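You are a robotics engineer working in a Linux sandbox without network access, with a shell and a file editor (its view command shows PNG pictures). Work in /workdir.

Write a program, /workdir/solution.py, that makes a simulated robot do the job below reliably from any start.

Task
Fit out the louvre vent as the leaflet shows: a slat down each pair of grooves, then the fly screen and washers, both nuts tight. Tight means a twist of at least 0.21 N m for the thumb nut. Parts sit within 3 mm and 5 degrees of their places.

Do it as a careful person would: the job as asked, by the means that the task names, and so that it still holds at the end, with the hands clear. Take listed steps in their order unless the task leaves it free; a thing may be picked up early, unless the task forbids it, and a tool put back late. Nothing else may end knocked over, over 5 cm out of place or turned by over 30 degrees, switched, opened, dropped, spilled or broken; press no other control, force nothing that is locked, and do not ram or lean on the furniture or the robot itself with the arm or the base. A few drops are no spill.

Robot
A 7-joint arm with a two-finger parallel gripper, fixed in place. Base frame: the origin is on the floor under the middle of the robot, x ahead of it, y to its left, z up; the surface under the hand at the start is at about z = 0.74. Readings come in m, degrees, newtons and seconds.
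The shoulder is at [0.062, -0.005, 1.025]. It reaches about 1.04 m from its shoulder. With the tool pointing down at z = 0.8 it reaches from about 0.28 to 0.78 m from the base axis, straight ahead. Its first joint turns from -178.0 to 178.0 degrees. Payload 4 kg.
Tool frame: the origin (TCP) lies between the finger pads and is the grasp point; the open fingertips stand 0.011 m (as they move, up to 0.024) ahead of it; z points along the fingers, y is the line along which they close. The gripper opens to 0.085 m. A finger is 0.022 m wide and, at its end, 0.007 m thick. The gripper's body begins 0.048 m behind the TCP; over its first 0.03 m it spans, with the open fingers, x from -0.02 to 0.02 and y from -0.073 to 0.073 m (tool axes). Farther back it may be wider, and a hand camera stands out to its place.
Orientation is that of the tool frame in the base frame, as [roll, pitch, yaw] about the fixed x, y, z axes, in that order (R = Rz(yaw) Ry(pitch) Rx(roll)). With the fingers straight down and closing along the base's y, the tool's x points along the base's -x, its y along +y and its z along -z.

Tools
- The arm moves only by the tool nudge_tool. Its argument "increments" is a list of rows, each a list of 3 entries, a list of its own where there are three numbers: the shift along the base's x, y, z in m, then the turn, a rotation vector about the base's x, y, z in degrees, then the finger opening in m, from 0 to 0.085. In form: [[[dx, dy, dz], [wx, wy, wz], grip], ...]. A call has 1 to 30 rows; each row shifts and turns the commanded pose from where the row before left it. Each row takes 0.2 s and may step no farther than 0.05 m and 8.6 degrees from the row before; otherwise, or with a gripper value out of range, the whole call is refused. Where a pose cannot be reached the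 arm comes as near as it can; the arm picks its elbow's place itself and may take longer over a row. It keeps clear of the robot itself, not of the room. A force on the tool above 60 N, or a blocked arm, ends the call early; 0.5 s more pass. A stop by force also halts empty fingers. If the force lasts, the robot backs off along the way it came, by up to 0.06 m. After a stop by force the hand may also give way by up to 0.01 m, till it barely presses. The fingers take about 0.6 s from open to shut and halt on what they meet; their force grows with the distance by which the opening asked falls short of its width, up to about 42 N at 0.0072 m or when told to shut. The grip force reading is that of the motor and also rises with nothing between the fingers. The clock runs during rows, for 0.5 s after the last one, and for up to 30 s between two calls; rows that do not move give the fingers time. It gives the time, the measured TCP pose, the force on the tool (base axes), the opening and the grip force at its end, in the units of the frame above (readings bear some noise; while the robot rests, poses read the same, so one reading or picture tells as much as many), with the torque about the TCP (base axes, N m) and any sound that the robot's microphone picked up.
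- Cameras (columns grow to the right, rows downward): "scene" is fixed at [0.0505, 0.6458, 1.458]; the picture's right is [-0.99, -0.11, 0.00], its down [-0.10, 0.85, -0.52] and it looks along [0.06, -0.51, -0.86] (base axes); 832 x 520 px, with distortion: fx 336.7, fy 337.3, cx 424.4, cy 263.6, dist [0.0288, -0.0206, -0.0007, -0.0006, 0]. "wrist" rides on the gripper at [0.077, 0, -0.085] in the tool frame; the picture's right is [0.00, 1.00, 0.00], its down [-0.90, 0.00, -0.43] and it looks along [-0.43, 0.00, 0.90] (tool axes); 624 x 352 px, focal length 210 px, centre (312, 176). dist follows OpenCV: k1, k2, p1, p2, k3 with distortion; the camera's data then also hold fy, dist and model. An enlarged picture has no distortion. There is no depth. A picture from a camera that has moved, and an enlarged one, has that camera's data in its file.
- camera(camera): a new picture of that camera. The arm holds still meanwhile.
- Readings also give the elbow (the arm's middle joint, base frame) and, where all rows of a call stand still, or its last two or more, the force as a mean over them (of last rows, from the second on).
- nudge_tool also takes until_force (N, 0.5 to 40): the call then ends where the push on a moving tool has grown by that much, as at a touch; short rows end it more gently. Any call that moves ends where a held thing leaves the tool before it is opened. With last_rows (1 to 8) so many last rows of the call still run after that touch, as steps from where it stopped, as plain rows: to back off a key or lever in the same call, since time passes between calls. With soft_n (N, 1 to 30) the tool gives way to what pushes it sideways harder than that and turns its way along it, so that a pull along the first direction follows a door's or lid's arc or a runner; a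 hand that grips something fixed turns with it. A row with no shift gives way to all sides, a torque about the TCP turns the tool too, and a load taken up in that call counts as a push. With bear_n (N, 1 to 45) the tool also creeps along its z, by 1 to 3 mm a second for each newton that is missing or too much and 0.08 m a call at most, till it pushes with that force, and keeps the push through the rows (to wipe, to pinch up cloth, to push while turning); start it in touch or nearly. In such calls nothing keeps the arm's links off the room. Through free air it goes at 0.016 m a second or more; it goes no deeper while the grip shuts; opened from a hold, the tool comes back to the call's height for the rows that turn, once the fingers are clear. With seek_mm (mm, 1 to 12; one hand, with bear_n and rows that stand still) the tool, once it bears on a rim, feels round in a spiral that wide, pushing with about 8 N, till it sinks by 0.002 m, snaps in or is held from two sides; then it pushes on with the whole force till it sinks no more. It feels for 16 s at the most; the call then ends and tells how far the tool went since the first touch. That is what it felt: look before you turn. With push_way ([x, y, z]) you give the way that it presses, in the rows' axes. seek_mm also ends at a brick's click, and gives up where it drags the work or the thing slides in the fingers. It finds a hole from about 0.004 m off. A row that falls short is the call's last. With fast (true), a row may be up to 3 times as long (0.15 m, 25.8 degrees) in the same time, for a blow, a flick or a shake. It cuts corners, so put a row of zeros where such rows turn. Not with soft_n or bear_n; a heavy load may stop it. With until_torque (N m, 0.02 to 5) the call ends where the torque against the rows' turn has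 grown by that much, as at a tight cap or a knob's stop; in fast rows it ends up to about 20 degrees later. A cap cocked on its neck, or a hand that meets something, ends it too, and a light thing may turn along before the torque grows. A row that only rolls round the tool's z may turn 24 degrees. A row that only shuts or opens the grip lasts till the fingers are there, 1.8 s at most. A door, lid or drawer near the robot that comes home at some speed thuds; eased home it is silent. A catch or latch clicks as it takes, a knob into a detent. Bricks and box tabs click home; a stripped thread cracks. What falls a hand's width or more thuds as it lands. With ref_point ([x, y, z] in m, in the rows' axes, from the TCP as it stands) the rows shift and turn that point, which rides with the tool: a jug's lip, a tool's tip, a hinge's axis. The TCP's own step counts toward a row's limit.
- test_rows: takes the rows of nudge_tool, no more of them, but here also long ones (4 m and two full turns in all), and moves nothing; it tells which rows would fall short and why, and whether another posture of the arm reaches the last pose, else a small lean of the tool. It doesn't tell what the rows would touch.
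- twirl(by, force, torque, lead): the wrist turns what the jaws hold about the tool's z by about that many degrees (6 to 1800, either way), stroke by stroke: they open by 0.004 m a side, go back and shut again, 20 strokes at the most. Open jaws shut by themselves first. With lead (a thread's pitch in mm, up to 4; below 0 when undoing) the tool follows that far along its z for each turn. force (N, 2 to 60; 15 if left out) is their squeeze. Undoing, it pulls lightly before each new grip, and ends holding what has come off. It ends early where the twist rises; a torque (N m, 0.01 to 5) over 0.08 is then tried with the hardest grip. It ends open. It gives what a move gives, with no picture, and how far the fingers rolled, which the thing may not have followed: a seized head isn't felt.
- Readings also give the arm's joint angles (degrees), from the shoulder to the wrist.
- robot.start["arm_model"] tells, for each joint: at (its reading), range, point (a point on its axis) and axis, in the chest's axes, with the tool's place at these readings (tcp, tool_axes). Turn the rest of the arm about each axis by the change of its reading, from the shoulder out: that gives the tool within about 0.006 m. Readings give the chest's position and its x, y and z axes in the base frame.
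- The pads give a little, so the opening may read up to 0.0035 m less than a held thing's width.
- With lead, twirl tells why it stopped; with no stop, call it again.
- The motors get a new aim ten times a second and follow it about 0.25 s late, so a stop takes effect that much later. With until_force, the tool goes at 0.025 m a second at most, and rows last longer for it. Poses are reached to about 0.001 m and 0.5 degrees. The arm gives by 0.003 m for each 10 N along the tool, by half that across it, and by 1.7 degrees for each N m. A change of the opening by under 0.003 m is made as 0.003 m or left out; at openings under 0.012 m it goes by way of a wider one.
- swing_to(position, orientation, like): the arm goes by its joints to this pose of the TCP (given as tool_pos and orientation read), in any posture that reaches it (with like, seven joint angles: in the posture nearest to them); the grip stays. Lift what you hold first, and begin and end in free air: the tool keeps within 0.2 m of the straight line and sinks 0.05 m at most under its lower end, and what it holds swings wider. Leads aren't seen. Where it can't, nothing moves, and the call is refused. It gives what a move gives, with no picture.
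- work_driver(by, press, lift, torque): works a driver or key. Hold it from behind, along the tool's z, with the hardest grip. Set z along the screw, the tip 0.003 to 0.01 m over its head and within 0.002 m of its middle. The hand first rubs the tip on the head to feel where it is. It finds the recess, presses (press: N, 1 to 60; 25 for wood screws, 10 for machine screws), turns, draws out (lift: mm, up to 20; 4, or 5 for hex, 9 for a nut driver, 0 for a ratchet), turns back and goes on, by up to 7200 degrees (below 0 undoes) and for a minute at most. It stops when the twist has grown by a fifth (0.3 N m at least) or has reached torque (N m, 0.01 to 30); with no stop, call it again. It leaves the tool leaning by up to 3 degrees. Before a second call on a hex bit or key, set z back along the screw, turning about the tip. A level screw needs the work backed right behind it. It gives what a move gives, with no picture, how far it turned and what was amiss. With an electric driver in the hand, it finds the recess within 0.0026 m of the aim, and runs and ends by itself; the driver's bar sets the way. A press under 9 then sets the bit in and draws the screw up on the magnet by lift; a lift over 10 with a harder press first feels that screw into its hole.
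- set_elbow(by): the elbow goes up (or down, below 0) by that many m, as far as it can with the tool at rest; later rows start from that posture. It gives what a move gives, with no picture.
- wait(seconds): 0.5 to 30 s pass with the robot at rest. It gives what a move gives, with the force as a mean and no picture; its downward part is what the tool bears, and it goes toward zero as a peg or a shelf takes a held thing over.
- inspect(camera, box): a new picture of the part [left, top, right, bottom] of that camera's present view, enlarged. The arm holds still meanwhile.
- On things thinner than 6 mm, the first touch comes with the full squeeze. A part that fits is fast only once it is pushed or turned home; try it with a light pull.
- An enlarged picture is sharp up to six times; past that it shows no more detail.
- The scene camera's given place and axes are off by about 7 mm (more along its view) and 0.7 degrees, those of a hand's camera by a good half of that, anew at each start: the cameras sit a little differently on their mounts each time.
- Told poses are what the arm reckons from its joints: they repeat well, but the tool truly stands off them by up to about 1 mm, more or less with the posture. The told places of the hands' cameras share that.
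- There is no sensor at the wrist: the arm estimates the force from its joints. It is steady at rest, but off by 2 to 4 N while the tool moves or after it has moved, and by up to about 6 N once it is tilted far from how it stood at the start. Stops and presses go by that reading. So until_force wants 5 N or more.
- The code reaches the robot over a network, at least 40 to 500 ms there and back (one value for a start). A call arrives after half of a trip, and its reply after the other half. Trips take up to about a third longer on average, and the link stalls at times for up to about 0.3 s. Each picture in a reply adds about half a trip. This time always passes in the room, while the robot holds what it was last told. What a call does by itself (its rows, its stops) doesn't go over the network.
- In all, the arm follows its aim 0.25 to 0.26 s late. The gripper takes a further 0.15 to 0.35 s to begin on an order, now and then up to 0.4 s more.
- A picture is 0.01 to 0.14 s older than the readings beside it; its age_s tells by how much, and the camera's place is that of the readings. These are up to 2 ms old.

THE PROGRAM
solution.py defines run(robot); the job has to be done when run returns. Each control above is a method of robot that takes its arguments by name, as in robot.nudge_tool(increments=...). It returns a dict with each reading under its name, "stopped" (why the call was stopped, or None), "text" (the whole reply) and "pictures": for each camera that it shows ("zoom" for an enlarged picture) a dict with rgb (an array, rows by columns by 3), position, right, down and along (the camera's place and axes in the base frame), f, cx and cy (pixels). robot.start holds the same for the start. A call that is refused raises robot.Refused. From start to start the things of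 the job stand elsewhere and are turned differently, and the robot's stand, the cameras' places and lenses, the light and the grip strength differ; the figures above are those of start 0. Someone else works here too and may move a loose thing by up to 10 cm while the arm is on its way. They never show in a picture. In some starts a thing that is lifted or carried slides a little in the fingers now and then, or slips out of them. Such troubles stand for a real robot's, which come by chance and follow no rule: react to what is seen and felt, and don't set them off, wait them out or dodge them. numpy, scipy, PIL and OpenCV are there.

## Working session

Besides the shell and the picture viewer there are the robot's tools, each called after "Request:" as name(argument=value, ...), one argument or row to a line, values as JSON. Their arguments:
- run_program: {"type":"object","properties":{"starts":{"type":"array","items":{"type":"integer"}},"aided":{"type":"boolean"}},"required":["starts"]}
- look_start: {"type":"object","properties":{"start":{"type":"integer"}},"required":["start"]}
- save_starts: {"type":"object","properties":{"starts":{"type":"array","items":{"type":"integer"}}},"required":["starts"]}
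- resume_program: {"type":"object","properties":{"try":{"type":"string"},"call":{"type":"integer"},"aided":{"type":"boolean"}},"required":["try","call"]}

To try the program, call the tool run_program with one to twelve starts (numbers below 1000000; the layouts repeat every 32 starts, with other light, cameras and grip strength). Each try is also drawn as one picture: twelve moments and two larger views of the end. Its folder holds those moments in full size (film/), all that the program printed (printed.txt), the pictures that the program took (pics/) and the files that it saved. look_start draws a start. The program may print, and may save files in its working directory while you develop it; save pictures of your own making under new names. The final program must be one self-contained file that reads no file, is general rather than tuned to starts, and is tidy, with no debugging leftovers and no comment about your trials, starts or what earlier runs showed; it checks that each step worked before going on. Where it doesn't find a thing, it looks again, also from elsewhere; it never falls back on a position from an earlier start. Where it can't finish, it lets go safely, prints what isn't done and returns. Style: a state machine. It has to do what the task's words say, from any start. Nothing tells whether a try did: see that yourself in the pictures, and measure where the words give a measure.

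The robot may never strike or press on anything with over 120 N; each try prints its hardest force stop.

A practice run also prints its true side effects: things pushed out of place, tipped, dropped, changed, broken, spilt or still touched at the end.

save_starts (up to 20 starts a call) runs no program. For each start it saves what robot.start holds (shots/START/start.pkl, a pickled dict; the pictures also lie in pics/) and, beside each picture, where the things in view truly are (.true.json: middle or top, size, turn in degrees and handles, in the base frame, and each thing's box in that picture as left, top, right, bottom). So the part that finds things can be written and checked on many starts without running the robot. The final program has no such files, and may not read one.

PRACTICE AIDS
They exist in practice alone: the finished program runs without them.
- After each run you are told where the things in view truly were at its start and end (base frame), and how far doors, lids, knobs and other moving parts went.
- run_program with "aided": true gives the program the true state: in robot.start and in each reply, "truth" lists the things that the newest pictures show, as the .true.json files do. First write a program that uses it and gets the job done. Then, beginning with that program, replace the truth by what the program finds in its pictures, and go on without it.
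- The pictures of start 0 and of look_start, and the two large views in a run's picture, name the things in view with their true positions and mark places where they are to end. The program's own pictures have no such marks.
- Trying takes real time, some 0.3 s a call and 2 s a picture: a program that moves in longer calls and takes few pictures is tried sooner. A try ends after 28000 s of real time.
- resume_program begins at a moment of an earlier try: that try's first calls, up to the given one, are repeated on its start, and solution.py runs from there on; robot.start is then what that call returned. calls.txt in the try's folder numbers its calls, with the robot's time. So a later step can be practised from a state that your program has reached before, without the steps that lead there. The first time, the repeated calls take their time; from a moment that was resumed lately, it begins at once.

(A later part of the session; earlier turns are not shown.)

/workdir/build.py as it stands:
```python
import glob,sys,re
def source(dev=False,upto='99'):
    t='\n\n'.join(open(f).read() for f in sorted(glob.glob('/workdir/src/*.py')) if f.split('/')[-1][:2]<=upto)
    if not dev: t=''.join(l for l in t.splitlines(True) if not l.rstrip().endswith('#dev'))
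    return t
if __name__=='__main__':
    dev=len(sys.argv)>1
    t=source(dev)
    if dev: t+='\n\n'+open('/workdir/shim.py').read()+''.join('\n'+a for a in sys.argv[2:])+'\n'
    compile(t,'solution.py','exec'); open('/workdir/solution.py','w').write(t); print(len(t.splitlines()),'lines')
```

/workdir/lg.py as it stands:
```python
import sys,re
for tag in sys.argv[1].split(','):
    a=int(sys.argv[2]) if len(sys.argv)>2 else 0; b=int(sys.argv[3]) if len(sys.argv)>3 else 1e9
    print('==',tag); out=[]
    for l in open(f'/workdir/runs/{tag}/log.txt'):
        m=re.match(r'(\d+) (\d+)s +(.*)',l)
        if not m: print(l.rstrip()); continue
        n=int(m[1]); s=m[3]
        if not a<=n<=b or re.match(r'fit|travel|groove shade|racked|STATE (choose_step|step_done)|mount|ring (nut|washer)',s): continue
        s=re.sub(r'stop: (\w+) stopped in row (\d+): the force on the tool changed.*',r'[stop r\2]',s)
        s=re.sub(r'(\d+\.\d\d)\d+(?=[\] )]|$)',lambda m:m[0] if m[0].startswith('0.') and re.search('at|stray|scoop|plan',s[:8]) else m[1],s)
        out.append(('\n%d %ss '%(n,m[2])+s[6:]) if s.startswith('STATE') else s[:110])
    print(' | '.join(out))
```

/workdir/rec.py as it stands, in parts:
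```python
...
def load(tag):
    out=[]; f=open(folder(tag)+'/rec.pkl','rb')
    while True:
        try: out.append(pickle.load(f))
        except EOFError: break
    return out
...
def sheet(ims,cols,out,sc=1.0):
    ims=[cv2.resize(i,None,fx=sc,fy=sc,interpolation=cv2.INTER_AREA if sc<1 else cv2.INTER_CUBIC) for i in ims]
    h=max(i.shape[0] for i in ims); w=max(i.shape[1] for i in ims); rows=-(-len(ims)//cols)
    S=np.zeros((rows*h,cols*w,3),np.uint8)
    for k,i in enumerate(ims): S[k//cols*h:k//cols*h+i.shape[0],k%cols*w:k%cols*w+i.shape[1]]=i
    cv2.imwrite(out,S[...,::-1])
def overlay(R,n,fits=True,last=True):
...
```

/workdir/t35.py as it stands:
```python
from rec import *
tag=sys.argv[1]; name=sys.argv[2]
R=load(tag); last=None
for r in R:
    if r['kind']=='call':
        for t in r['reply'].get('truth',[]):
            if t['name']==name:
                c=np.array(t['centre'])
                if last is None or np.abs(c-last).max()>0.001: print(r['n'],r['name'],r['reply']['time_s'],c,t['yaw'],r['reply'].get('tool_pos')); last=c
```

Request:
run_program(
  starts=[56,57,58,59,60,61,62,63,64,65,66,67],
  aided=true,
)

```text
start 56: the program ran to its end; ended at 1299 s after 582 calls; force stops 0; side effects: none; picture: runs/026_start56/film.png
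truly, at the start (base frame, m): louvre slat middle [0.325, 0.404, 0.775], turned -73.0 degrees; louvre slat middle [0.369, 0.418, 0.775], turned -73.0 degrees; louvre slat middle [0.413, 0.431, 0.775], turned -73.0 degrees; louvre slat middle [0.457, 0.444, 0.775], turned -73.0 degrees; louvre slat middle [0.501, 0.458, 0.775], turned -73.0 degrees; louvre slat middle [0.545, 0.471, 0.775], turned -73.0 degrees; fly screen middle [0.464, -0.27, 0.755], turned -25.0 degrees; rubber washer middle [0.407, -0.047, 0.744], turned 156.0 degrees; rubber washer middle [0.725, -0.038, 0.744], turned -64.0 degrees; thumb nut middle [0.565, -0.049, 0.748], turned -43.0 degrees; thumb nut middle [0.646, -0.051, 0.748], turned -1.0 degrees; louvre frame middle [0.45, 0.15, 0.782], turned -90.0 degrees
truly, at the end (base frame, m): louvre slat middle [0.365, 0.15, 0.77], turned 90.0 degrees; louvre slat middle [0.399, 0.15, 0.77], turned 90.0 degrees; louvre slat middle [0.433, 0.15, 0.77], turned 90.0 degrees; louvre slat middle [0.467, 0.15, 0.77], turned 90.0 degrees; louvre slat middle [0.501, 0.15, 0.77], turned 90.0 degrees; louvre slat middle [0.535, 0.15, 0.77], turned 90.0 degrees; fly screen middle [0.449, 0.15, 0.81], turned -90.0 degrees; rubber washer middle [0.45, 0.037, 0.807], turned -37.0 degrees; thumb nut middle [0.45, 0.036, 0.819], turned 117.0 degrees; thumb nut middle [0.45, 0.264, 0.819], turned -5.0 degrees; louvre frame middle [0.45, 0.15, 0.782], turned -90.0 degrees; slat rack middle [0.435, 0.437, 0.753], turned -73.0 degrees; leaflet middle [0.746, 0.216, 0.873], turned -87.0 degrees
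done: six slats, the fly screen and both washers are in place, and both nuts are tight

start 57: the program ran to its end; ended at 1495 s after 694 calls; force stops 0; side effects: none; picture: runs/026_start57/film.png
truly, at the start (base frame, m): louvre slat middle [0.336, 0.465, 0.775], turned -73.0 degrees; louvre slat middle [0.38, 0.478, 0.775], turned -73.0 degrees; louvre slat middle [0.424, 0.491, 0.775], turned -73.0 degrees; louvre slat middle [0.468, 0.505, 0.775], turned -73.0 degrees; louvre slat middle [0.512, 0.518, 0.775], turned -73.0 degrees; louvre slat middle [0.556, 0.531, 0.775], turned -73.0 degrees; fly screen middle [0.429, -0.125, 0.755], turned 167.0 degrees; rubber washer middle [0.813, -0.142, 0.744], turned -7.0 degrees; rubber washer middle [0.646, -0.039, 0.744], turned 18.0 degrees; thumb nut middle [0.739, -0.011, 0.748], turned 146.0 degrees; thumb nut middle [0.711, -0.138, 0.748], turned 78.0 degrees; slat rack middle [0.446, 0.498, 0.753], turned -73.0 degrees; louvre frame middle [0.45, 0.2, 0.782], turned -90.0 degrees
truly, at the end (base frame, m): louvre slat middle [0.365, 0.201, 0.77], turned 90.0 degrees; louvre slat middle [0.399, 0.2, 0.77], turned 90.0 degrees; louvre slat middle [0.433, 0.199, 0.77], turned 90.0 degrees; louvre slat middle [0.467, 0.201, 0.77], turned 90.0 degrees; louvre slat middle [0.501, 0.199, 0.77], turned 90.0 degrees; louvre slat middle [0.535, 0.201, 0.77], turned 90.0 degrees; fly screen middle [0.45, 0.2, 0.81], turned 90.0 degrees; rubber washer middle [0.45, 0.086, 0.807], turned 101.0 degrees; thumb nut middle [0.45, 0.314, 0.819], turned 27.0 degrees; thumb nut middle [0.45, 0.086, 0.819], turned 143.0 degrees; louvre frame middle [0.45, 0.2, 0.782], turned -90.0 degrees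; slat rack middle [0.445, 0.497, 0.753], turned -73.0 degrees
setback: the screen does not lie flat on the vent
setback: the screen is not where it was
setback: the screen does not lie flat on the vent
setback: the nut is not where it was
done: six slats, the fly screen and both washers are in place, and both nuts are tight

start 58: the program ran to its end; ended at 1287 s after 565 calls; force stops 0; side effects: none; picture: runs/026_start58/film.png
truly, at the start (base frame, m): louvre slat middle [0.453, 0.376, 0.775], turned -64.0 degrees; louvre slat middle [0.495, 0.397, 0.775], turned -64.0 degrees; louvre slat middle [0.536, 0.417, 0.775], turned -64.0 degrees; louvre slat middle [0.578, 0.437, 0.775], turned -64.0 degrees; louvre slat middle [0.619, 0.457, 0.775], turned -64.0 degrees; louvre slat middle [0.66, 0.477, 0.775], turned -64.0 degrees; fly screen middle [0.517, -0.214, 0.755], turned -90.0 degrees; rubber washer middle [0.747, -0.005, 0.744], turned 35.0 degrees; rubber washer middle [0.767, 0.076, 0.744], turned 89.0 degrees; thumb nut middle [0.73, -0.304, 0.748], turned 83.0 degrees; thumb nut middle [0.708, -0.105, 0.748], turned -41.0 degrees
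truly, at the end (base frame, m): louvre slat middle [0.465, 0.101, 0.77], turned 90.0 degrees; louvre slat middle [0.499, 0.1, 0.77], turned 90.0 degrees; louvre slat middle [0.533, 0.1, 0.77], turned 90.0 degrees; louvre slat middle [0.567, 0.1, 0.77], turned 90.0 degrees; louvre slat middle [0.601, 0.101, 0.77], turned 90.0 degrees; louvre slat middle [0.635, 0.101, 0.77], turned 90.0 degrees; fly screen middle [0.55, 0.1, 0.81], turned -90.0 degrees; rubber washer middle [0.55, -0.013, 0.807], turned -39.0 degrees; thumb nut middle [0.55, -0.014, 0.819], turned 175.0 degrees; thumb nut middle [0.55, 0.214, 0.819], turned -95.0 degrees; louvre frame middle [0.55, 0.1, 0.782], turned -90.0 degrees; slat rack middle [0.561, 0.429, 0.753], turned -64.0 degrees; leaflet middle [0.904, 0.069, 0.873], turned -93.0 degrees
done: six slats, the fly screen and both washers are in place, and both nuts are tight

start 59: the program ran to its end; ended at 1269 s after 551 calls; force stops 0; side effects: none; picture: runs/026_start59/film.png
truly, at the start (base frame, m): louvre slat middle [0.298, 0.438, 0.775], turned -97.0 degrees; louvre slat middle [0.344, 0.432, 0.775], turned -97.0 degrees; louvre slat middle [0.389, 0.427, 0.775], turned -97.0 degrees; louvre slat middle [0.435, 0.421, 0.775], turned -97.0 degrees; louvre slat middle [0.48, 0.416, 0.775], turned -97.0 degrees; louvre slat middle [0.526, 0.41, 0.775], turned -97.0 degrees; fly screen middle [0.37, -0.178, 0.755], turned -75.0 degrees; rubber washer middle [0.578, 0.1, 0.744], turned 171.0 degrees; rubber washer middle [0.55, -0.119, 0.744], turned -4.0 degrees; thumb nut middle [0.572, -0.047, 0.748], turned 95.0 degrees; thumb nut middle [0.604, -0.163, 0.748], turned -87.0 degrees; louvre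 frame middle [0.4, 0.15, 0.782], turned -90.0 degrees; slat rack middle [0.412, 0.424, 0.753], turned -97.0 degrees; leaflet middle [0.752, 0.152, 0.873], turned -94.0 degrees
truly, at the end (base frame, m): louvre slat middle [0.315, 0.15, 0.77], turned 90.0 degrees; louvre slat middle [0.349, 0.149, 0.77], turned 90.0 degrees; louvre slat middle [0.383, 0.15, 0.77], turned 90.0 degrees; louvre slat middle [0.417, 0.15, 0.77], turned 90.0 degrees; louvre slat middle [0.451, 0.149, 0.77], turned 90.0 degrees; louvre slat middle [0.485, 0.149, 0.77], turned 90.0 degrees; fly screen middle [0.399, 0.15, 0.81], turned -90.0 degrees; rubber washer middle [0.4, 0.037, 0.807], turned -101.0 degrees; rubber washer middle [0.4, 0.264, 0.807], turned -76.0 degrees; thumb nut middle [0.4, 0.036, 0.819], turned -172.0 degrees; thumb nut middle [0.4, 0.264, 0.819], turned 174.0 degrees; louvre frame middle [0.4, 0.15, 0.782], turned -90.0 degrees; slat rack middle [0.412, 0.424, 0.753], turned -97.0 degrees; leaflet middle [0.752, 0.152, 0.873], turned -94.0 degrees
done: six slats, the fly screen and both washers are in place, and both nuts are tight

start 60: the program ran to its end; ended at 1762 s after 819 calls; force stops 0; side effects: none; picture: runs/026_start60/film.png
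truly, at the start (base frame, m): louvre slat middle [0.333, 0.508, 0.775], turned -84.0 degrees; louvre slat middle [0.379, 0.513, 0.775], turned -84.0 degrees; louvre slat middle [0.425, 0.517, 0.775], turned -84.0 degrees; louvre slat middle [0.47, 0.522, 0.775], turned -84.0 degrees; louvre slat middle [0.516, 0.527, 0.775], turned -84.0 degrees; louvre slat middle [0.562, 0.532, 0.775], turned -84.0 degrees; fly screen middle [0.413, -0.115, 0.755], turned 92.0 degrees; rubber washer middle [0.563, 0.042, 0.744], turned 173.0 degrees; rubber washer middle [0.659, 0.026, 0.744], turned -177.0 degrees; thumb nut middle [0.641, -0.134, 0.748], turned 135.0 degrees; thumb nut middle [0.582, -0.049, 0.748], turned 79.0 degrees; louvre frame middle [0.45, 0.2, 0.782], turned -90.0 degrees; leaflet middle [0.805, 0.187, 0.873], turned -91.0 degrees
truly, at the end (base frame, m): louvre slat middle [0.365, 0.2, 0.77], turned 90.0 degrees; louvre slat middle [0.399, 0.199, 0.77], turned 90.0 degrees; louvre slat middle [0.433, 0.2, 0.77], turned 90.0 degrees; louvre slat middle [0.467, 0.2, 0.77], turned 90.0 degrees; louvre slat middle [0.501, 0.2, 0.77], turned 90.0 degrees; louvre slat middle [0.535, 0.199, 0.77], turned -90.0 degrees; fly screen middle [0.449, 0.199, 0.81], turned 90.0 degrees; rubber washer middle [0.563, 0.042, 0.744], turned 173.0 degrees; rubber washer middle [0.45, 0.314, 0.807], turned -60.0 degrees; thumb nut middle [0.582, -0.049, 0.748], turned 79.0 degrees; louvre frame middle [0.45, 0.2, 0.782], turned -90.0 degrees; leaflet middle [0.805, 0.187, 0.873], turned -91.0 degrees
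setback: the part slipped out of the fingers
setback: the part slipped out of the fingers
setback: the vent is not where it was
setback: the vent is not where it was
setback: the vent is not where it was
setback: the washer is not where it was
setback: the washer is not where it was
setback: the washer is not where it was
setback: the washer is not where it was
setback: the washer is not where it was
setback: the washer is not where it was
setback: the washer is not where it was
setback: the washer is not where it was
setback: the washer is not where it was
not done: left nut, tightening the left nut, right washer, right nut, tightening the right nut

start 61: the program ran to its end; ended at 1286 s after 568 calls; force stops 0; side effects: none; picture: runs/026_start61/film.png
truly, at the start (base frame, m): louvre slat middle [0.4, 0.568, 0.775], turned -114.0 degrees; louvre slat middle [0.442, 0.549, 0.775], turned -114.0 degrees; louvre slat middle [0.484, 0.53, 0.775], turned -114.0 degrees; louvre slat middle [0.526, 0.511, 0.775], turned -114.0 degrees; louvre slat middle [0.568, 0.492, 0.775], turned -114.0 degrees; louvre slat middle [0.61, 0.473, 0.775], turned -114.0 degrees; fly screen middle [0.447, -0.134, 0.755], turned 179.0 degrees; rubber washer middle [0.618, -0.144, 0.744], turned 82.0 degrees; rubber washer middle [0.664, -0.041, 0.744], turned 164.0 degrees; thumb nut middle [0.642, 0.299, 0.748], turned -134.0 degrees; thumb nut middle [0.663, -0.194, 0.748], turned 26.0 degrees; louvre frame middle [0.45, 0.2, 0.782], turned -90.0 degrees; slat rack middle [0.505, 0.521, 0.753], turned -114.0 degrees
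truly, at the end (base frame, m): louvre slat middle [0.365, 0.2, 0.77], turned 90.0 degrees; louvre slat middle [0.399, 0.2, 0.77], turned 90.0 degrees; louvre slat middle [0.433, 0.199, 0.77], turned 90.0 degrees; louvre slat middle [0.535, 0.199, 0.77], turned 90.0 degrees; louvre slat middle [0.501, 0.2, 0.77], turned 90.0 degrees; louvre slat middle [0.467, 0.2, 0.77], turned 90.0 degrees; fly screen middle [0.451, 0.2, 0.81], turned 90.0 degrees; rubber washer middle [0.45, 0.086, 0.807], turned -113.0 degrees; thumb nut middle [0.45, 0.314, 0.819], turned -65.0 degrees; thumb nut middle [0.45, 0.086, 0.819], turned 117.0 degrees; louvre frame middle [0.45, 0.2, 0.782], turned -90.0 degrees; slat rack middle [0.505, 0.521, 0.753], turned -114.0 degrees; leaflet middle [0.798, 0.201, 0.873], turned -90.0 degrees
setback: the washer is not where it was
done: six slats, the fly screen and both washers are in place, and both nuts are tight

start 62: the program ran to its end; ended at 1386 s after 599 calls; force stops 0; side effects: none; picture: runs/026_start62/film.png
truly, at the start (base frame, m): louvre slat middle [0.341, 0.515, 0.775], turned -94.0 degrees; louvre slat middle [0.387, 0.511, 0.775], turned -94.0 degrees; louvre slat middle [0.432, 0.508, 0.775], turned -94.0 degrees; louvre slat middle [0.478, 0.504, 0.775], turned -94.0 degrees; louvre slat middle [0.524, 0.501, 0.775], turned -94.0 degrees; louvre slat middle [0.57, 0.497, 0.775], turned -94.0 degrees; fly screen middle [0.4, -0.097, 0.755], turned -86.0 degrees; rubber washer middle [0.638, 0.281, 0.744], turned 12.0 degrees; rubber washer middle [0.577, -0.056, 0.744], turned 105.0 degrees; thumb nut middle [0.589, -0.31, 0.748], turned -112.0 degrees; thumb nut middle [0.686,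 -0.059, 0.748], turned 85.0 degrees; slat rack middle [0.455, 0.506, 0.753], turned -94.0 degrees; louvre frame middle [0.45, 0.2, 0.782], turned -90.0 degrees
truly, at the end (base frame, m): louvre slat middle [0.365, 0.201, 0.77], turned 90.0 degrees; louvre slat middle [0.399, 0.201, 0.77], turned 90.0 degrees; louvre slat middle [0.433, 0.2, 0.77], turned 90.0 degrees; louvre slat middle [0.467, 0.201, 0.77], turned 90.0 degrees; louvre slat middle [0.501, 0.201, 0.77], turned 90.0 degrees; louvre slat middle [0.535, 0.201, 0.77], turned 90.0 degrees; fly screen middle [0.449, 0.201, 0.81], turned -90.0 degrees; rubber washer middle [0.45, 0.087, 0.807], turned 113.0 degrees; thumb nut middle [0.45, 0.086, 0.819], turned 83.0 degrees; thumb nut middle [0.45, 0.314, 0.819], turned 116.0 degrees; louvre frame middle [0.45, 0.2, 0.782], turned -90.0 degrees; slat rack middle [0.455, 0.506, 0.753], turned -95.0 degrees; leaflet middle [0.79, 0.201, 0.873], turned -95.0 degrees
setback: the part slipped out of the fingers
setback: the nut had toppled, and has been turned
done: six slats, the fly screen and both washers are in place, and both nuts are tight

start 63: the program ran to its end; ended at 1233 s after 560 calls; force stops 0; side effects: none; picture: runs/026_start63/film.png
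truly, at the start (base frame, m): louvre slat middle [0.295, 0.493, 0.775], turned -91.0 degrees; louvre slat middle [0.341, 0.492, 0.775], turned -91.0 degrees; louvre slat middle [0.387, 0.492, 0.775], turned -91.0 degrees; louvre slat middle [0.433, 0.491, 0.775], turned -91.0 degrees; louvre slat middle [0.479, 0.491, 0.775], turned -91.0 degrees; louvre slat middle [0.525, 0.49, 0.775], turned -91.0 degrees; fly screen middle [0.345, -0.105, 0.755], turned -84.0 degrees; rubber washer middle [0.592, 0.194, 0.744], turned 26.0 degrees; rubber washer middle [0.535, -0.125, 0.744], turned -91.0 degrees; thumb nut middle [0.564, 0.02, 0.748], turned 52.0 degrees; thumb nut middle [0.59, -0.063, 0.748], turned 33.0 degrees; louvre frame middle [0.4, 0.2, 0.782], turned -90.0 degrees; leaflet middle [0.764, 0.227, 0.873], turned -91.0 degrees
truly, at the end (base frame, m): louvre slat middle [0.315, 0.2, 0.77], turned 90.0 degrees; louvre slat middle [0.349, 0.2, 0.77], turned 90.0 degrees; louvre slat middle [0.383, 0.2, 0.77], turned 90.0 degrees; louvre slat middle [0.417, 0.2, 0.77], turned 90.0 degrees; louvre slat middle [0.451, 0.2, 0.77], turned 90.0 degrees; louvre slat middle [0.485, 0.2, 0.77], turned 90.0 degrees; fly screen middle [0.399, 0.2, 0.81], turned -90.0 degrees; rubber washer middle [0.4, 0.087, 0.807], turned 24.0 degrees; thumb nut middle [0.4, 0.086, 0.819], turned 173.0 degrees; thumb nut middle [0.4, 0.314, 0.819], turned -67.0 degrees; louvre frame middle [0.4, 0.2, 0.782], turned -90.0 degrees; slat rack middle [0.409, 0.491, 0.753], turned -91.0 degrees; leaflet middle [0.764, 0.227, 0.873], turned -91.0 degrees
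done: six slats, the fly screen and both washers are in place, and both nuts are tight

start 64: the program ran to its end; ended at 1565 s after 752 calls; force stops 0; side effects: none; picture: runs/026_start64/film.png
truly, at the start (base frame, m): louvre slat middle [0.312, 0.433, 0.775], turned -93.0 degrees; louvre slat middle [0.358, 0.43, 0.775], turned -93.0 degrees; louvre slat middle [0.404, 0.428, 0.775], turned -93.0 degrees; louvre slat middle [0.45, 0.426, 0.775], turned -93.0 degrees; louvre slat middle [0.496, 0.423, 0.775], turned -93.0 degrees; louvre slat middle [0.542, 0.421, 0.775], turned -93.0 degrees; fly screen middle [0.444, -0.16, 0.755], turned -94.0 degrees; rubber washer middle [0.668, -0.256, 0.744], turned 113.0 degrees; rubber washer middle [0.636, 0.091, 0.744], turned 62.0 degrees; thumb nut middle [0.684, -0.162, 0.748], turned -6.0 degrees; thumb nut middle [0.663, -0.037, 0.748], turned -91.0 degrees; louvre frame middle [0.45, 0.15, 0.782], turned -90.0 degrees; slat rack middle [0.427, 0.427, 0.753], turned -93.0 degrees
truly, at the end (base frame, m): louvre slat middle [0.365, 0.149, 0.77], turned 90.0 degrees; louvre slat middle [0.399, 0.15, 0.77], turned 90.0 degrees; louvre slat middle [0.433, 0.149, 0.77], turned 90.0 degrees; louvre slat middle [0.467, 0.149, 0.77], turned 90.0 degrees; louvre slat middle [0.501, 0.149, 0.77], turned 90.0 degrees; louvre slat middle [0.535, 0.151, 0.77], turned 90.0 degrees; fly screen middle [0.449, 0.15, 0.81], turned -90.0 degrees; rubber washer middle [0.449, 0.036, 0.807], turned -112.0 degrees; rubber washer middle [0.45, 0.264, 0.807], turned -26.0 degrees; thumb nut middle [0.45, 0.036, 0.819], turned 89.0 degrees; thumb nut middle [0.45, 0.264, 0.819], turned 173.0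 degrees; louvre frame middle [0.45, 0.15, 0.782], turned -90.0 degrees; slat rack middle [0.427, 0.427, 0.753], turned -93.0 degrees; leaflet middle [0.78, 0.228, 0.873], turned -86.0 degrees
setback: the screen does not lie flat on the vent
setback: the part slipped out of the fingers
done: six slats, the fly screen and both washers are in place, and both nuts are tight

start 65: the program ran to its end; ended at 1288 s after 592 calls; force stops 0; side effects: none; picture: runs/026_start65/film.png
truly, at the start (base frame, m): louvre slat middle [0.429, 0.33, 0.775], turned -89.0 degrees; louvre slat middle [0.474, 0.331, 0.775], turned -89.0 degrees; louvre slat middle [0.52, 0.332, 0.775], turned -89.0 degrees; louvre slat middle [0.566, 0.333, 0.775], turned -89.0 degrees; louvre slat middle [0.612, 0.334, 0.775], turned -89.0 degrees; louvre slat middle [0.658, 0.334, 0.775], turned -89.0 degrees; fly screen middle [0.471, -0.271, 0.755], turned -174.0 degrees; rubber washer middle [0.723, 0.013, 0.744], turned -65.0 degrees; rubber washer middle [0.723, -0.099, 0.744], turned -22.0 degrees; thumb nut middle [0.646, -0.288, 0.748], turned 137.0 degrees; thumb nut middle [0.721, -0.039, 0.748], turned 56.0 degrees; slat rack middle [0.543, 0.332, 0.753], turned -89.0 degrees
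truly, at the end (base frame, m): louvre slat middle [0.415, 0.049, 0.77], turned 90.0 degrees; louvre slat middle [0.449, 0.051, 0.77], turned 90.0 degrees; louvre slat middle [0.483, 0.049, 0.77], turned 90.0 degrees; louvre slat middle [0.517, 0.051, 0.77], turned 90.0 degrees; louvre slat middle [0.551, 0.05, 0.77], turned 90.0 degrees; louvre slat middle [0.585, 0.051, 0.77], turned 90.0 degrees; fly screen middle [0.499, 0.049, 0.81], turned -90.0 degrees; rubber washer middle [0.499, -0.063, 0.807], turned -22.0 degrees; rubber washer middle [0.5, 0.163, 0.807], turned -68.0 degrees; thumb nut middle [0.5, -0.064, 0.819], turned -126.0 degrees; thumb nut middle [0.5, 0.164, 0.819], turned 86.0 degrees; louvre frame middle [0.5, 0.05, 0.782], turned -90.0 degrees; slat rack middle [0.543, 0.332, 0.753], turned -89.0 degrees
setback: the part slipped out of the fingers
done: six slats, the fly screen and both washers are in place, and both nuts are tight

start 66: the program ran to its end; ended at 1194 s after 492 calls; force stops 0; side effects: none; picture: runs/026_start66/film.png
truly, at the start (base frame, m): louvre slat middle [0.397, 0.421, 0.775], turned -75.0 degrees; louvre slat middle [0.441, 0.433, 0.775], turned -75.0 degrees; louvre slat middle [0.486, 0.445, 0.775], turned -75.0 degrees; louvre slat middle [0.53, 0.457, 0.775], turned -75.0 degrees; louvre slat middle [0.574, 0.469, 0.775], turned -75.0 degrees; louvre slat middle [0.619, 0.481, 0.775], turned -75.0 degrees; fly screen middle [0.456, -0.151, 0.755], turned -85.0 degrees; rubber washer middle [0.721, -0.263, 0.744], turned 11.0 degrees; rubber washer middle [0.697, -0.163, 0.744], turned 28.0 degrees; thumb nut middle [0.753, -0.183, 0.748], turned -40.0 degrees; thumb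 nut middle [0.653, -0.34, 0.748], turned -112.0 degrees; slat rack middle [0.508, 0.451, 0.753], turned -75.0 degrees; louvre frame middle [0.5, 0.15, 0.782], turned -90.0 degrees
truly, at the end (base frame, m): louvre slat middle [0.415, 0.15, 0.77], turned 90.0 degrees; louvre slat middle [0.449, 0.151, 0.77], turned 90.0 degrees; louvre slat middle [0.483, 0.151, 0.77], turned 90.0 degrees; louvre slat middle [0.517, 0.15, 0.77], turned 90.0 degrees; louvre slat middle [0.551, 0.15, 0.77], turned 90.0 degrees; louvre slat middle [0.585, 0.15, 0.77], turned 90.0 degrees; fly screen middle [0.5, 0.15, 0.81], turned -90.0 degrees; rubber washer middle [0.5, 0.037, 0.807], turned 112.0 degrees; thumb nut middle [0.5, 0.264, 0.819], turned -127.0 degrees; thumb nut middle [0.5, 0.036, 0.819], turned -6.0 degrees; louvre frame middle [0.5, 0.15, 0.782], turned -90.0 degrees; slat rack middle [0.508, 0.451, 0.753], turned -75.0 degrees; leaflet middle [0.819, 0.127, 0.873], turned -78.0 degrees
done: six slats, the fly screen and both washers are in place, and both nuts are tight

start 67: the program ran to its end; ended at 1372 s after 598 calls; force stops 0; side effects: none; picture: runs/026_start67/film.png
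truly, at the start (base frame, m): louvre slat middle [0.346, 0.493, 0.775], turned -97.0 degrees; louvre slat middle [0.391, 0.487, 0.775], turned -97.0 degrees; louvre slat middle [0.437, 0.482, 0.775], turned -97.0 degrees; louvre slat middle [0.483, 0.476, 0.775], turned -97.0 degrees; louvre slat middle [0.528, 0.47, 0.775], turned -97.0 degrees; louvre slat middle [0.574, 0.465, 0.775], turned -97.0 degrees; fly screen middle [0.436, -0.138, 0.755], turned -92.0 degrees; rubber washer middle [0.757, -0.088, 0.744], turned 150.0 degrees; rubber washer middle [0.604, -0.092, 0.744], turned -78.0 degrees; thumb nut middle [0.716, -0.232, 0.748], turned -160.0 degrees; thumb nut middle [0.608, -0.245, 0.748], turned -163.0 degrees; louvre frame middle [0.45, 0.15, 0.782], turned -90.0 degrees
truly, at the end (base frame, m): louvre slat middle [0.365, 0.149, 0.77], turned 90.0 degrees; louvre slat middle [0.399, 0.15, 0.77], turned 90.0 degrees; louvre slat middle [0.433, 0.15, 0.77], turned 90.0 degrees; louvre slat middle [0.467, 0.151, 0.77], turned 90.0 degrees; louvre slat middle [0.501, 0.151, 0.77], turned 90.0 degrees; louvre slat middle [0.535, 0.15, 0.77], turned 90.0 degrees; fly screen middle [0.45, 0.149, 0.81], turned -90.0 degrees; rubber washer middle [0.45, 0.036, 0.807], turned -112.0 degrees; rubber washer middle [0.45, 0.263, 0.807], turned -156.0 degrees; thumb nut middle [0.45, 0.264, 0.819], turned 117.0 degrees; thumb nut middle [0.45, 0.036, 0.819], turned -63.0 degrees; louvre frame middle [0.45, 0.15, 0.782], turned -90.0 degrees; slat rack middle [0.46, 0.479, 0.753], turned -97.0 degrees; leaflet middle [0.794, 0.259, 0.873], turned -84.0 degrees
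done: six slats, the fly screen and both washers are in place, and both nuts are tight
```

```bash
cd /workdir; python lg.py 026_start60 | grep -v "check_slat\|insert_slat\|choose_slat\|take_slat | $" | sed 's/red at [^|]*| //g' | cut -c1-260 | head -70 | tail -52
```

```text
246 564s carry_slat | slat shift -0.1486 | 
289 652s carry_slat | slat shift -1.42 | 
294 663s square_slat | touch [-0.34 -0.17 3.34] [1.20 1.70 -3.10] | press [-0.63 -0.04 1.37] [0.70 0.08 0.25] [-0.40 -0.30 15.90] | squared [0.30 -0.16 2.71] [-0.01 -0.18 0.05] | 
301 680s carry_slat | slat shift -0.0880 | 
349 775s carry_slat | slat shift -2.62 | 
354 787s square_slat | [stop r4] | touch [0.27 3.01 11.63] [1.20 -0.50 -0.60] | press [-0.51 3.33 11.26] [0.80 0.48 -0.08] [-1.80 -2.00 16.10] | squared [0.55 0.00 13.14] [-0.00 0.38 -0.06] | press [-2.23 4.44 -0.87] [1.10 -0.01 -0.03] [-2.20 -1.00 16.10] | sq
373 837s carry_slat | slat shift 0.0644 | 
417 915s carry_slat | stop: swing_to the held thing left the tool; the commanded pose is now the measured one | SETBACK the part slipped out of the fingers | DROP at [0.4971 0.3880 0.9392] lifted [-0.0656 -0.1433 0.1416] carry_slat | 
418 919s recover | 
420 922s find_vent | 
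425 934s find_slats | hidden () | stray [0.4828 0.3772 0.7712 -23.89 -0.9351 1.47] -8247.76 0.9312 0.0144 | slats 0 1 | 
456 1027s take_stray | scoop 0.0059 [2.70 0.4000 -1.00] | scoop 0.0059 [2.50 0.3000 -1.00] | 
471 1081s carry_slat | slat shift -3.48 | 
475 1087s square_slat | touch [-0.08 0.81 4.07] [2.60 0.20 0.20] | press [-0.39 1.28 2.77] [0.55 -0.44 0.27] [0.20 -0.20 14.20] | squared [0.65 0.02 2.93] [-0.08 -0.41 0.00] | 
482 1104s carry_slat | slat shift -0.0001 | 
488 1113s recover | 
490 1116s find_vent | 
494 1125s carry_slat | slat shift 0.0316 | 
501 1141s recover | 
503 1144s find_vent | 
507 1153s carry_slat | slat shift 0.0845 | 
514 1168s recover | 
516 1172s find_vent | 
520 1181s carry_slat | slat shift 0.1180 | 
541 1216s find_screen | screen [0.41 -0.11 0.74] [-0.00 -0.00 1.00] 0.95 324 | 
545 1228s take_screen | 
556 1269s fit_screen | screen moved [0.43 -0.11 -0.30] [0.06 -0.00 -0.13] | enter [0.00 0.00] [0.23 0.07 27.52] [1.80 -0.20 -3.20] | down [0.64 -0.50 7.52] [3.30 -0.40 -1.10] | 
572 1293s check_screen | 
573 1293s find_rings | 
579 1297s take_ring | plan washer 150.00 [0.0000 0.0000 0.0180] -90.08 | gripped 0.02 | 
597 1338s fit_ring | ring moved [-0.69 -0.37 -0.14] [0.00 0.32 -0.00] 0.92 | enter [0.00 0.00] [-0.26 -0.47 -6.71] [2.60 0.50 -1.70] | down [0.42 0.06 0.09] [2.30 0.90 -1.90] | 
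617 1378s check_ring | ring height washer [0.42 -0.19 -0.56] 0.86 | 
618 1378s take_ring | plan washer 90.00 [0.0000 0.0000 0.0180] 89.92 | SETBACK the washer is not where it was | 
635 1412s recover | 
637 1416s find_vent | 
642 1426s find_rings | 
647 1432s take_ring | plan washer 90.00 [0.0000 0.0000 0.0180] 90.01 | SETBACK the washer is not where it was | 
661 1459s recover | 
663 1463s find_vent | 
668 1473s find_rings | 
673 1479s take_ring | plan washer 90.00 [0.0000 0.0000 0.0180] 90.01 | SETBACK the washer is not where it was | 
683 1501s recover | 
685 1506s find_vent | 
690 1516s find_rings | 
695 1522s take_ring | plan washer 90.00 [0.0000 0.0000 0.0180] 90.05 | SETBACK the washer is not where it was | 
708 1547s recover | 
710 1552s find_vent | 
715 1562s find_rings | 
720 1568s take_ring | plan washer 90.00 [0.0000 0.0000 0.0180] 90.03 | SETBACK the washer is not where it was | 
733 1593s recover | 
735 1597s find_vent | 
740 1608s find_rings | 
```

```bash
cd /workdir; for s in 57 64; do python lg.py 026_start$s | grep "screen" | cut -c1-330; python t35.py 026_start$s "fly screen" | cut -c1-100 | tail -22; done
```

```text
381 638s find_screen | screen [0.42 -0.12 0.74] [0.00 0.00 1.00] 0.89 361 | 
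385 647s take_screen | 
395 690s fit_screen | screen moved [-0.29 0.38 0.06] [-0.11 -0.04 0.52] | enter [0.00 0.00] [-0.11 -0.10 28.41] [2.30 1.00 -1.50] | down [-0.11 0.00 7.60] [0.00 1.70 3.20] | 
413 713s check_screen | SETBACK the screen does not lie flat on the vent | 
419 717s find_screen | screen [0.45 0.20 0.79] [-0.00 -0.02 0.99] 0.75 222 | 
421 721s take_screen | SETBACK the screen is not where it was | 
432 754s find_screen | screen [0.45 0.20 0.79] [-0.00 -0.01 0.99] 0.77 227 | 
434 758s take_screen | 
447 799s fit_screen | screen moved [0.44 0.36 0.00] [-0.01 0.10 0.18] | enter [0.00 0.00] [-0.29 -0.91 27.21] [0.60 -0.50 -3.10] | down [0.31 -0.42 7.71] [2.30 -0.90 -2.00] | 
463 814s check_screen | SETBACK the screen does not lie flat on the vent | 
469 818s find_screen | screen [0.45 0.20 0.79] [-0.00 -0.02 0.99] 0.75 222 | 
471 822s take_screen | 
481 861s fit_screen | screen moved [0.08 1.01 0.14] [-0.07 0.24 0.42] | enter [0.00 0.00] [-0.40 -0.01 28.05] [2.50 0.60 -2.70] | down [0.09 -0.30 7.35] [-1.20 0.70 -0.50] | 
497 877s check_screen | 
0 start 0.0 [ 0.429 -0.125  0.755] 167.0 [0.2029, 0.4129, 1.0042]
394 wait 684.7 [ 0.428 -0.124  0.755] 167.0 [0.4284, -0.125, 0.7733]
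395 nudge_tool 689.7 [ 0.429 -0.124  0.866] 167.0 [0.4288, -0.1249, 0.8839]
396 swing_to 693.5 [0.439 0.015 0.873] 135.0 [0.439, 0.0148, 0.8908]
397 swing_to 696.9 [0.447 0.154 0.879] 102.0 [0.4475, 0.1534, 0.8974]
398 swing_to 698.5 [0.45  0.201 0.881] 91.0 [0.4507, 0.2, 0.8992]
437 750s find_screen | screen [0.44 -0.15 0.74] [-0.00 -0.00 1.00] 0.94 335 | 
441 760s take_screen | 
454 802s fit_screen | screen moved [0.07 0.11 0.04] [-0.00 -0.19 0.15] | enter [0.00 0.00] [0.09 0.25 28.41] [-1.10 -0.60 -0.90] | down [0.07 -0.53 7.91] [-4.30 0.10 2.90] | 
470 822s check_screen | SETBACK the screen does not lie flat on the vent | 
476 826s find_screen | screen [0.44 0.15 0.79] [0.00 -0.01 0.99] 0.89 264 | 
478 830s take_screen | 
492 874s fit_screen | screen moved [0.31 -0.05 -5.77] [0.15 0.20 -0.16] | enter [0.00 0.00] [0.12 -0.44 28.51] [-3.50 1.00 -0.20] | down [-0.38 0.03 8.00] [-2.40 -0.20 2.50] | 
508 892s check_screen | 
0 start 0.0 [ 0.444 -0.16   0.755] -94.0 [0.4033, 0.2203, 1.0982]
452 nudge_tool 796.2 [ 0.444 -0.159  0.755] -94.0 [0.4438, -0.1593, 0.7741]
454 nudge_tool 802.4 [ 0.444 -0.159  0.866] -94.0 [0.444, -0.1585, 0.8849]
455 swing_to 805.6 [0.449 0.151 0.881] -90.0 [0.4484, 0.1515, 0.8996]
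460 nudge_tool 809.4 [0.449 0.151 0.845] -90.0 [0.4495, 0.1511, 0.8638]
463 nudge_tool 812.1 [0.448 0.151 0.844] -90.0 [0.4481, 0.1508, 0.8635]
464 nudge_tool 813.0 [0.449 0.151 0.845] -90.0 [0.4491, 0.1516, 0.864]
465 nudge_tool 813.9 [0.449 0.151 0.844] -90.0 [0.4491, 0.1518, 0.8635]
466 nudge_tool 814.8 [0.449 0.151 0.845] -90.0 [0.4491, 0.1518, 0.8638]
467 nudge_tool 816.2 [0.449 0.151 0.83 ] -90.0 [0.4492, 0.1516, 0.8493]
468 nudge_tool 817.8 [0.449 0.15  0.81 ] -90.0 [0.4491, 0.1509, 0.8288]
492 nudge_tool 874.2 [0.45  0.15  0.921] -90.0 [0.4486, 0.1505, 0.9402]
493 swing_to 875.9 [0.45  0.151 0.875] -90.0 [0.4492, 0.1512, 0.9006]
498 nudge_tool 879.5 [0.449 0.15  0.845] -90.0 [0.448, 0.1504, 0.8704]
499 nudge_tool 880.4 [0.45  0.15  0.846] -90.0 [0.4484, 0.1502, 0.871]
500 nudge_tool 881.3 [0.45  0.15  0.845] -90.0 [0.4483, 0.1504, 0.8706]
502 nudge_tool 883.1 [0.451 0.15  0.844] -90.0 [0.4493, 0.1509, 0.8698]
503 nudge_tool 883.9 [0.449 0.151 0.845] -90.0 [0.4485, 0.1514, 0.8706]
504 nudge_tool 884.8 [0.45  0.151 0.845] -90.0 [0.449, 0.1509, 0.87]
505 nudge_tool 886.3 [0.45 0.15 0.83] -90.0 [0.4486, 0.1504, 0.856]
506 nudge_tool 887.8 [0.449 0.15  0.81 ] -90.0 [0.4482, 0.1506, 0.8355]Traceback (most recent call last):
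  File "/workdir/t35.py", line 9, in <module>
    if last is None or np.abs(c-last).max()>0.001: print(r['n'],r['name'],r['reply']['time_s'],c,t['yaw'],r['reply'].get('tool_pos')); last=c
                                                                          ~~~~~~~~~~^^^^^^^^^^
KeyError: 'time_s'
```

```bash
cd /workdir; sed -i "s/r\['reply'\]\['time_s'\]/r['reply'].get('time_s')/" t35.py; grep -h "check_screen" runs/02[346]_*/log.txt | grep " fit " | cut -d' ' -f4-12 | paste - - ; grep -B3 "SETBACK the vent\|SETBACK the washer" runs/026_start60/log.txt | grep fit | cut -c1-170 | head -20
```

```text
[-0.04 -0.46 -0.29 0.19 -0.18 -0.40] sup 0.97 284	[0.11 -0.01 0.12 -0.07 0.11 -0.01] sup 0.97 273
[0.36 -0.71 -0.89 0.06 0.02 0.12] sup 0.87 249	[0.83 -0.52 -0.27 0.03 0.02 -0.10] sup 0.86 247
[0.00 0.53 0.72 -0.09 0.14 -0.11] sup 0.97 252	[-1.58 -0.53 0.38 0.21 -0.06 -0.18] sup 0.90 333
[0.88 -0.86 -0.53 0.25 0.31 0.07] sup 0.83 207	[0.00 0.13 -0.28 0.01 -0.05 -0.02] sup 0.96 255
[1.73 -0.74 0.33 0.32 -0.01 -0.06] sup 0.90 277	[1.28 0.31 -0.18 0.16 0.03 0.13] sup 0.97 282
[0.37 0.30 -0.12 -0.08 -0.17 0.27] sup 0.99 286	[0.15 0.07 -0.61 0.08 0.08 0.05] sup 0.96 276
[-0.00 -0.62 0.03 0.04 -0.02 -0.16] sup 0.98 254	[0.00 -0.83 0.15 0.07 0.01 0.10] sup 0.79 213
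[-0.00 0.10 -0.62 0.01 0.06 0.08] sup 0.94 258	[2.44 -0.14 -0.90 -0.08 0.02 0.12] sup 0.92 285
[1.15 -0.22 0.76 0.12 0.27 -0.22] sup 0.96 269	[3.09 -0.45 -0.43 0.12 0.10 0.02] sup 0.96 313
[2.50 -0.05 -0.62 0.08 -0.14 -0.22] sup 0.97 310	[2.45 -0.20 -0.95 0.08 0.21 0.17] sup 0.96 307
[0.95 -0.21 -0.09 0.25 -0.25 -0.25] sup 0.91 294	[-0.23 0.07 -0.67 -0.04 0.13 0.01] sup 0.98 285
[0.38 -0.48 -0.20 0.31 0.13 0.00] sup 0.96 279	[1.75 -0.02 -0.42 0.05 -0.06 0.03] sup 0.92 291
[0.69 0.46 -0.44 -0.15 0.18 0.06] sup 0.97 269	[-1.09 -0.00 -0.28 0.06 0.26 -0.04] sup 0.95 292
[3.10 -0.71 0.04 0.16 -0.10 -0.05] sup 0.95 299	[2.24 0.21 0.21 0.03 -0.02 0.04] sup 0.93 280
[-0.37 -0.28 0.88 0.35 -0.12 -0.15] sup 0.96 299	[-0.90 -0.33 0.05 0.20 0.23 0.02] sup 0.99 308
[-0.41 -0.66 -0.38 0.22 0.14 0.06] sup 0.98 319	
488 1113s fit [-0.74 0.01 0.05 0.00 0.00 0.00] sup 0.94 133 doubt [0.53 0.23 0.40 0.00 0.00 0.08] views (488) measure_vent
501 1141s fit [-0.67 0.13 0.01 0.00 0.00 0.02] sup 0.95 134 doubt [0.51 0.23 0.39 0.00 0.00 0.08] views (501) measure_vent
514 1168s fit [-0.39 0.22 0.01 0.00 0.00 0.03] sup 0.96 135 doubt [0.51 0.23 0.39 0.00 0.00 0.08] views (514) measure_vent
625 1398s fit [-0.05 -0.40 -0.07 0.00 0.00 0.00] sup 1.00 104 doubt [0.13 0.03 0.34 0.00 0.00 0.00] views (625) take_ring
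627 1402s fit [-0.09 -0.24 -0.19 0.00 0.00 0.00] sup 1.00 40 doubt [0.26 0.04 0.38 0.00 0.00 0.00] views (627) take_ring
635 1412s fit [0.00 0.00 0.00 0.00 0.00 0.00] sup 0.00 0 doubt [4.00 4.00 0.50 0.00 0.00 0.00] views (635) take_ring
651 1445s fit [0.01 -0.11 -0.56 0.00 0.00 0.00] sup 1.00 102 doubt [0.13 0.03 0.35 0.00 0.00 0.00] views (651) take_ring
653 1449s fit [0.24 -0.39 -0.25 0.00 0.00 0.00] sup 1.00 34 doubt [0.28 0.05 0.41 0.00 0.00 0.00] views (653) take_ring
661 1459s fit [0.00 0.00 0.00 0.00 0.00 0.00] sup 0.00 0 doubt [4.00 4.00 0.50 0.00 0.00 0.00] views (661) take_ring
677 1492s fit [-0.26 -0.07 -0.62 0.00 0.00 0.00] sup 1.00 103 doubt [0.14 0.03 0.36 0.00 0.00 0.00] views (677) take_ring
679 1496s fit [0.09 -0.19 -0.36 0.00 0.00 0.00] sup 1.00 36 doubt [0.29 0.05 0.42 0.00 0.00 0.00] views (679) take_ring
683 1501s fit [0.00 0.00 0.00 0.00 0.00 0.00] sup 0.00 0 doubt [4.00 4.00 0.50 0.00 0.00 0.00] views (683) take_ring
699 1534s fit [-0.05 -0.36 -0.76 0.00 0.00 0.00] sup 1.00 104 doubt [0.13 0.03 0.36 0.00 0.00 0.00] views (699) take_ring
701 1539s fit [0.08 -0.21 -0.34 0.00 0.00 0.00] sup 1.00 34 doubt [0.29 0.05 0.42 0.00 0.00 0.00] views (701) take_ring
708 1547s fit [0.00 0.00 0.00 0.00 0.00 0.00] sup 0.00 0 doubt [4.00 4.00 0.50 0.00 0.00 0.00] views (708) take_ring
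724 1580s fit [-0.02 -0.05 -0.66 0.00 0.00 0.00] sup 1.00 102 doubt [0.14 0.03 0.36 0.00 0.00 0.00] views (724) take_ring
726 1585s fit [-0.24 -0.47 -0.31 0.00 0.00 0.00] sup 1.00 36 doubt [0.28 0.05 0.41 0.00 0.00 0.00] views (726) take_ring
733 1593s fit [0.00 0.00 0.00 0.00 0.00 0.00] sup 0.00 0 doubt [4.00 4.00 0.50 0.00 0.00 0.00] views (733) take_ring
749 1626s fit [-0.06 -0.29 -0.69 0.00 0.00 0.00] sup 1.00 104 doubt [0.13 0.03 0.35 0.00 0.00 0.00] views (749) take_ring
751 1630s fit [-0.00 -0.50 -0.26 0.00 0.00 0.00] sup 1.00 34 doubt [0.28 0.05 0.41 0.00 0.00 0.00] views (751) take_ring
```

```bash
cd /workdir; python - <<'EOF'
from rec import *
ims=[overlay(load('026_start57'),413)]
R=load('026_start60'); ims+=[overlay(R,n) for n in (488,625,627,635)]
ims.append(overlay(load('026_start64'),470))
sheet(ims,2,'v1.png',1.3)
EOF
```

```text
Traceback (most recent call last):
  File "<stdin>", line 2, in <module>
  File "/workdir/rec.py", line 26, in overlay
    c=calls(R)[n]; p=pic(c); im=p['rgb'].copy()
                                ~^^^^^^^
TypeError: 'NoneType' object is not subscriptable
```

View /workdir/v1.png

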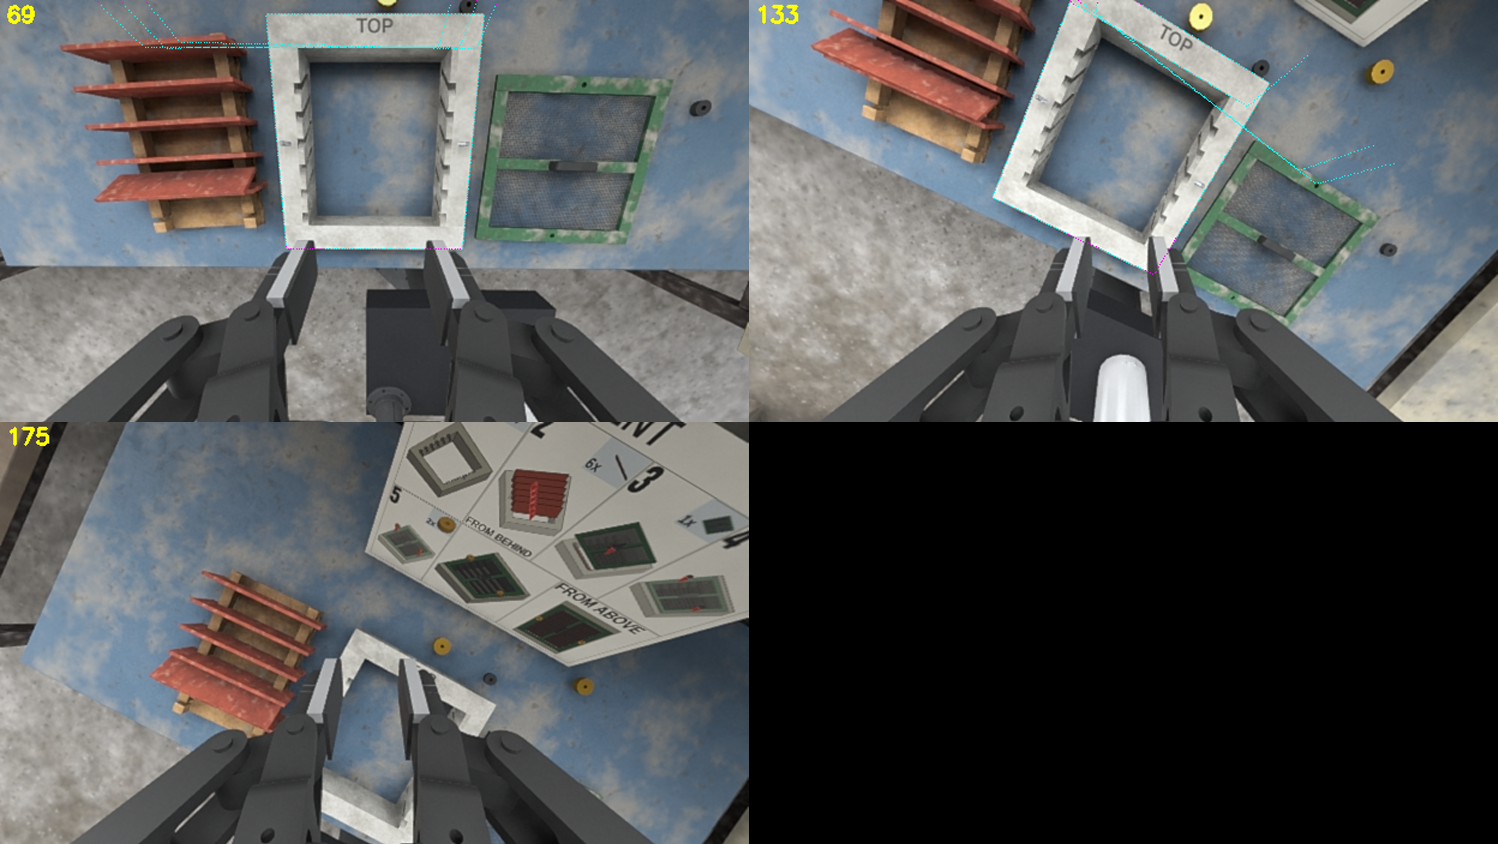

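```bash
cd /workdir; python - <<'EOF'
from rec import *
ims=[overlay(load('026_start57'),414)]
R=load('026_start60'); ims+=[overlay(R,n) for n in (488,625,627,635)]
ims.append(overlay(load('026_start64'),471))
sheet(ims,2,'v1.png',1.3)
EOF
```

```text
(no output)
```

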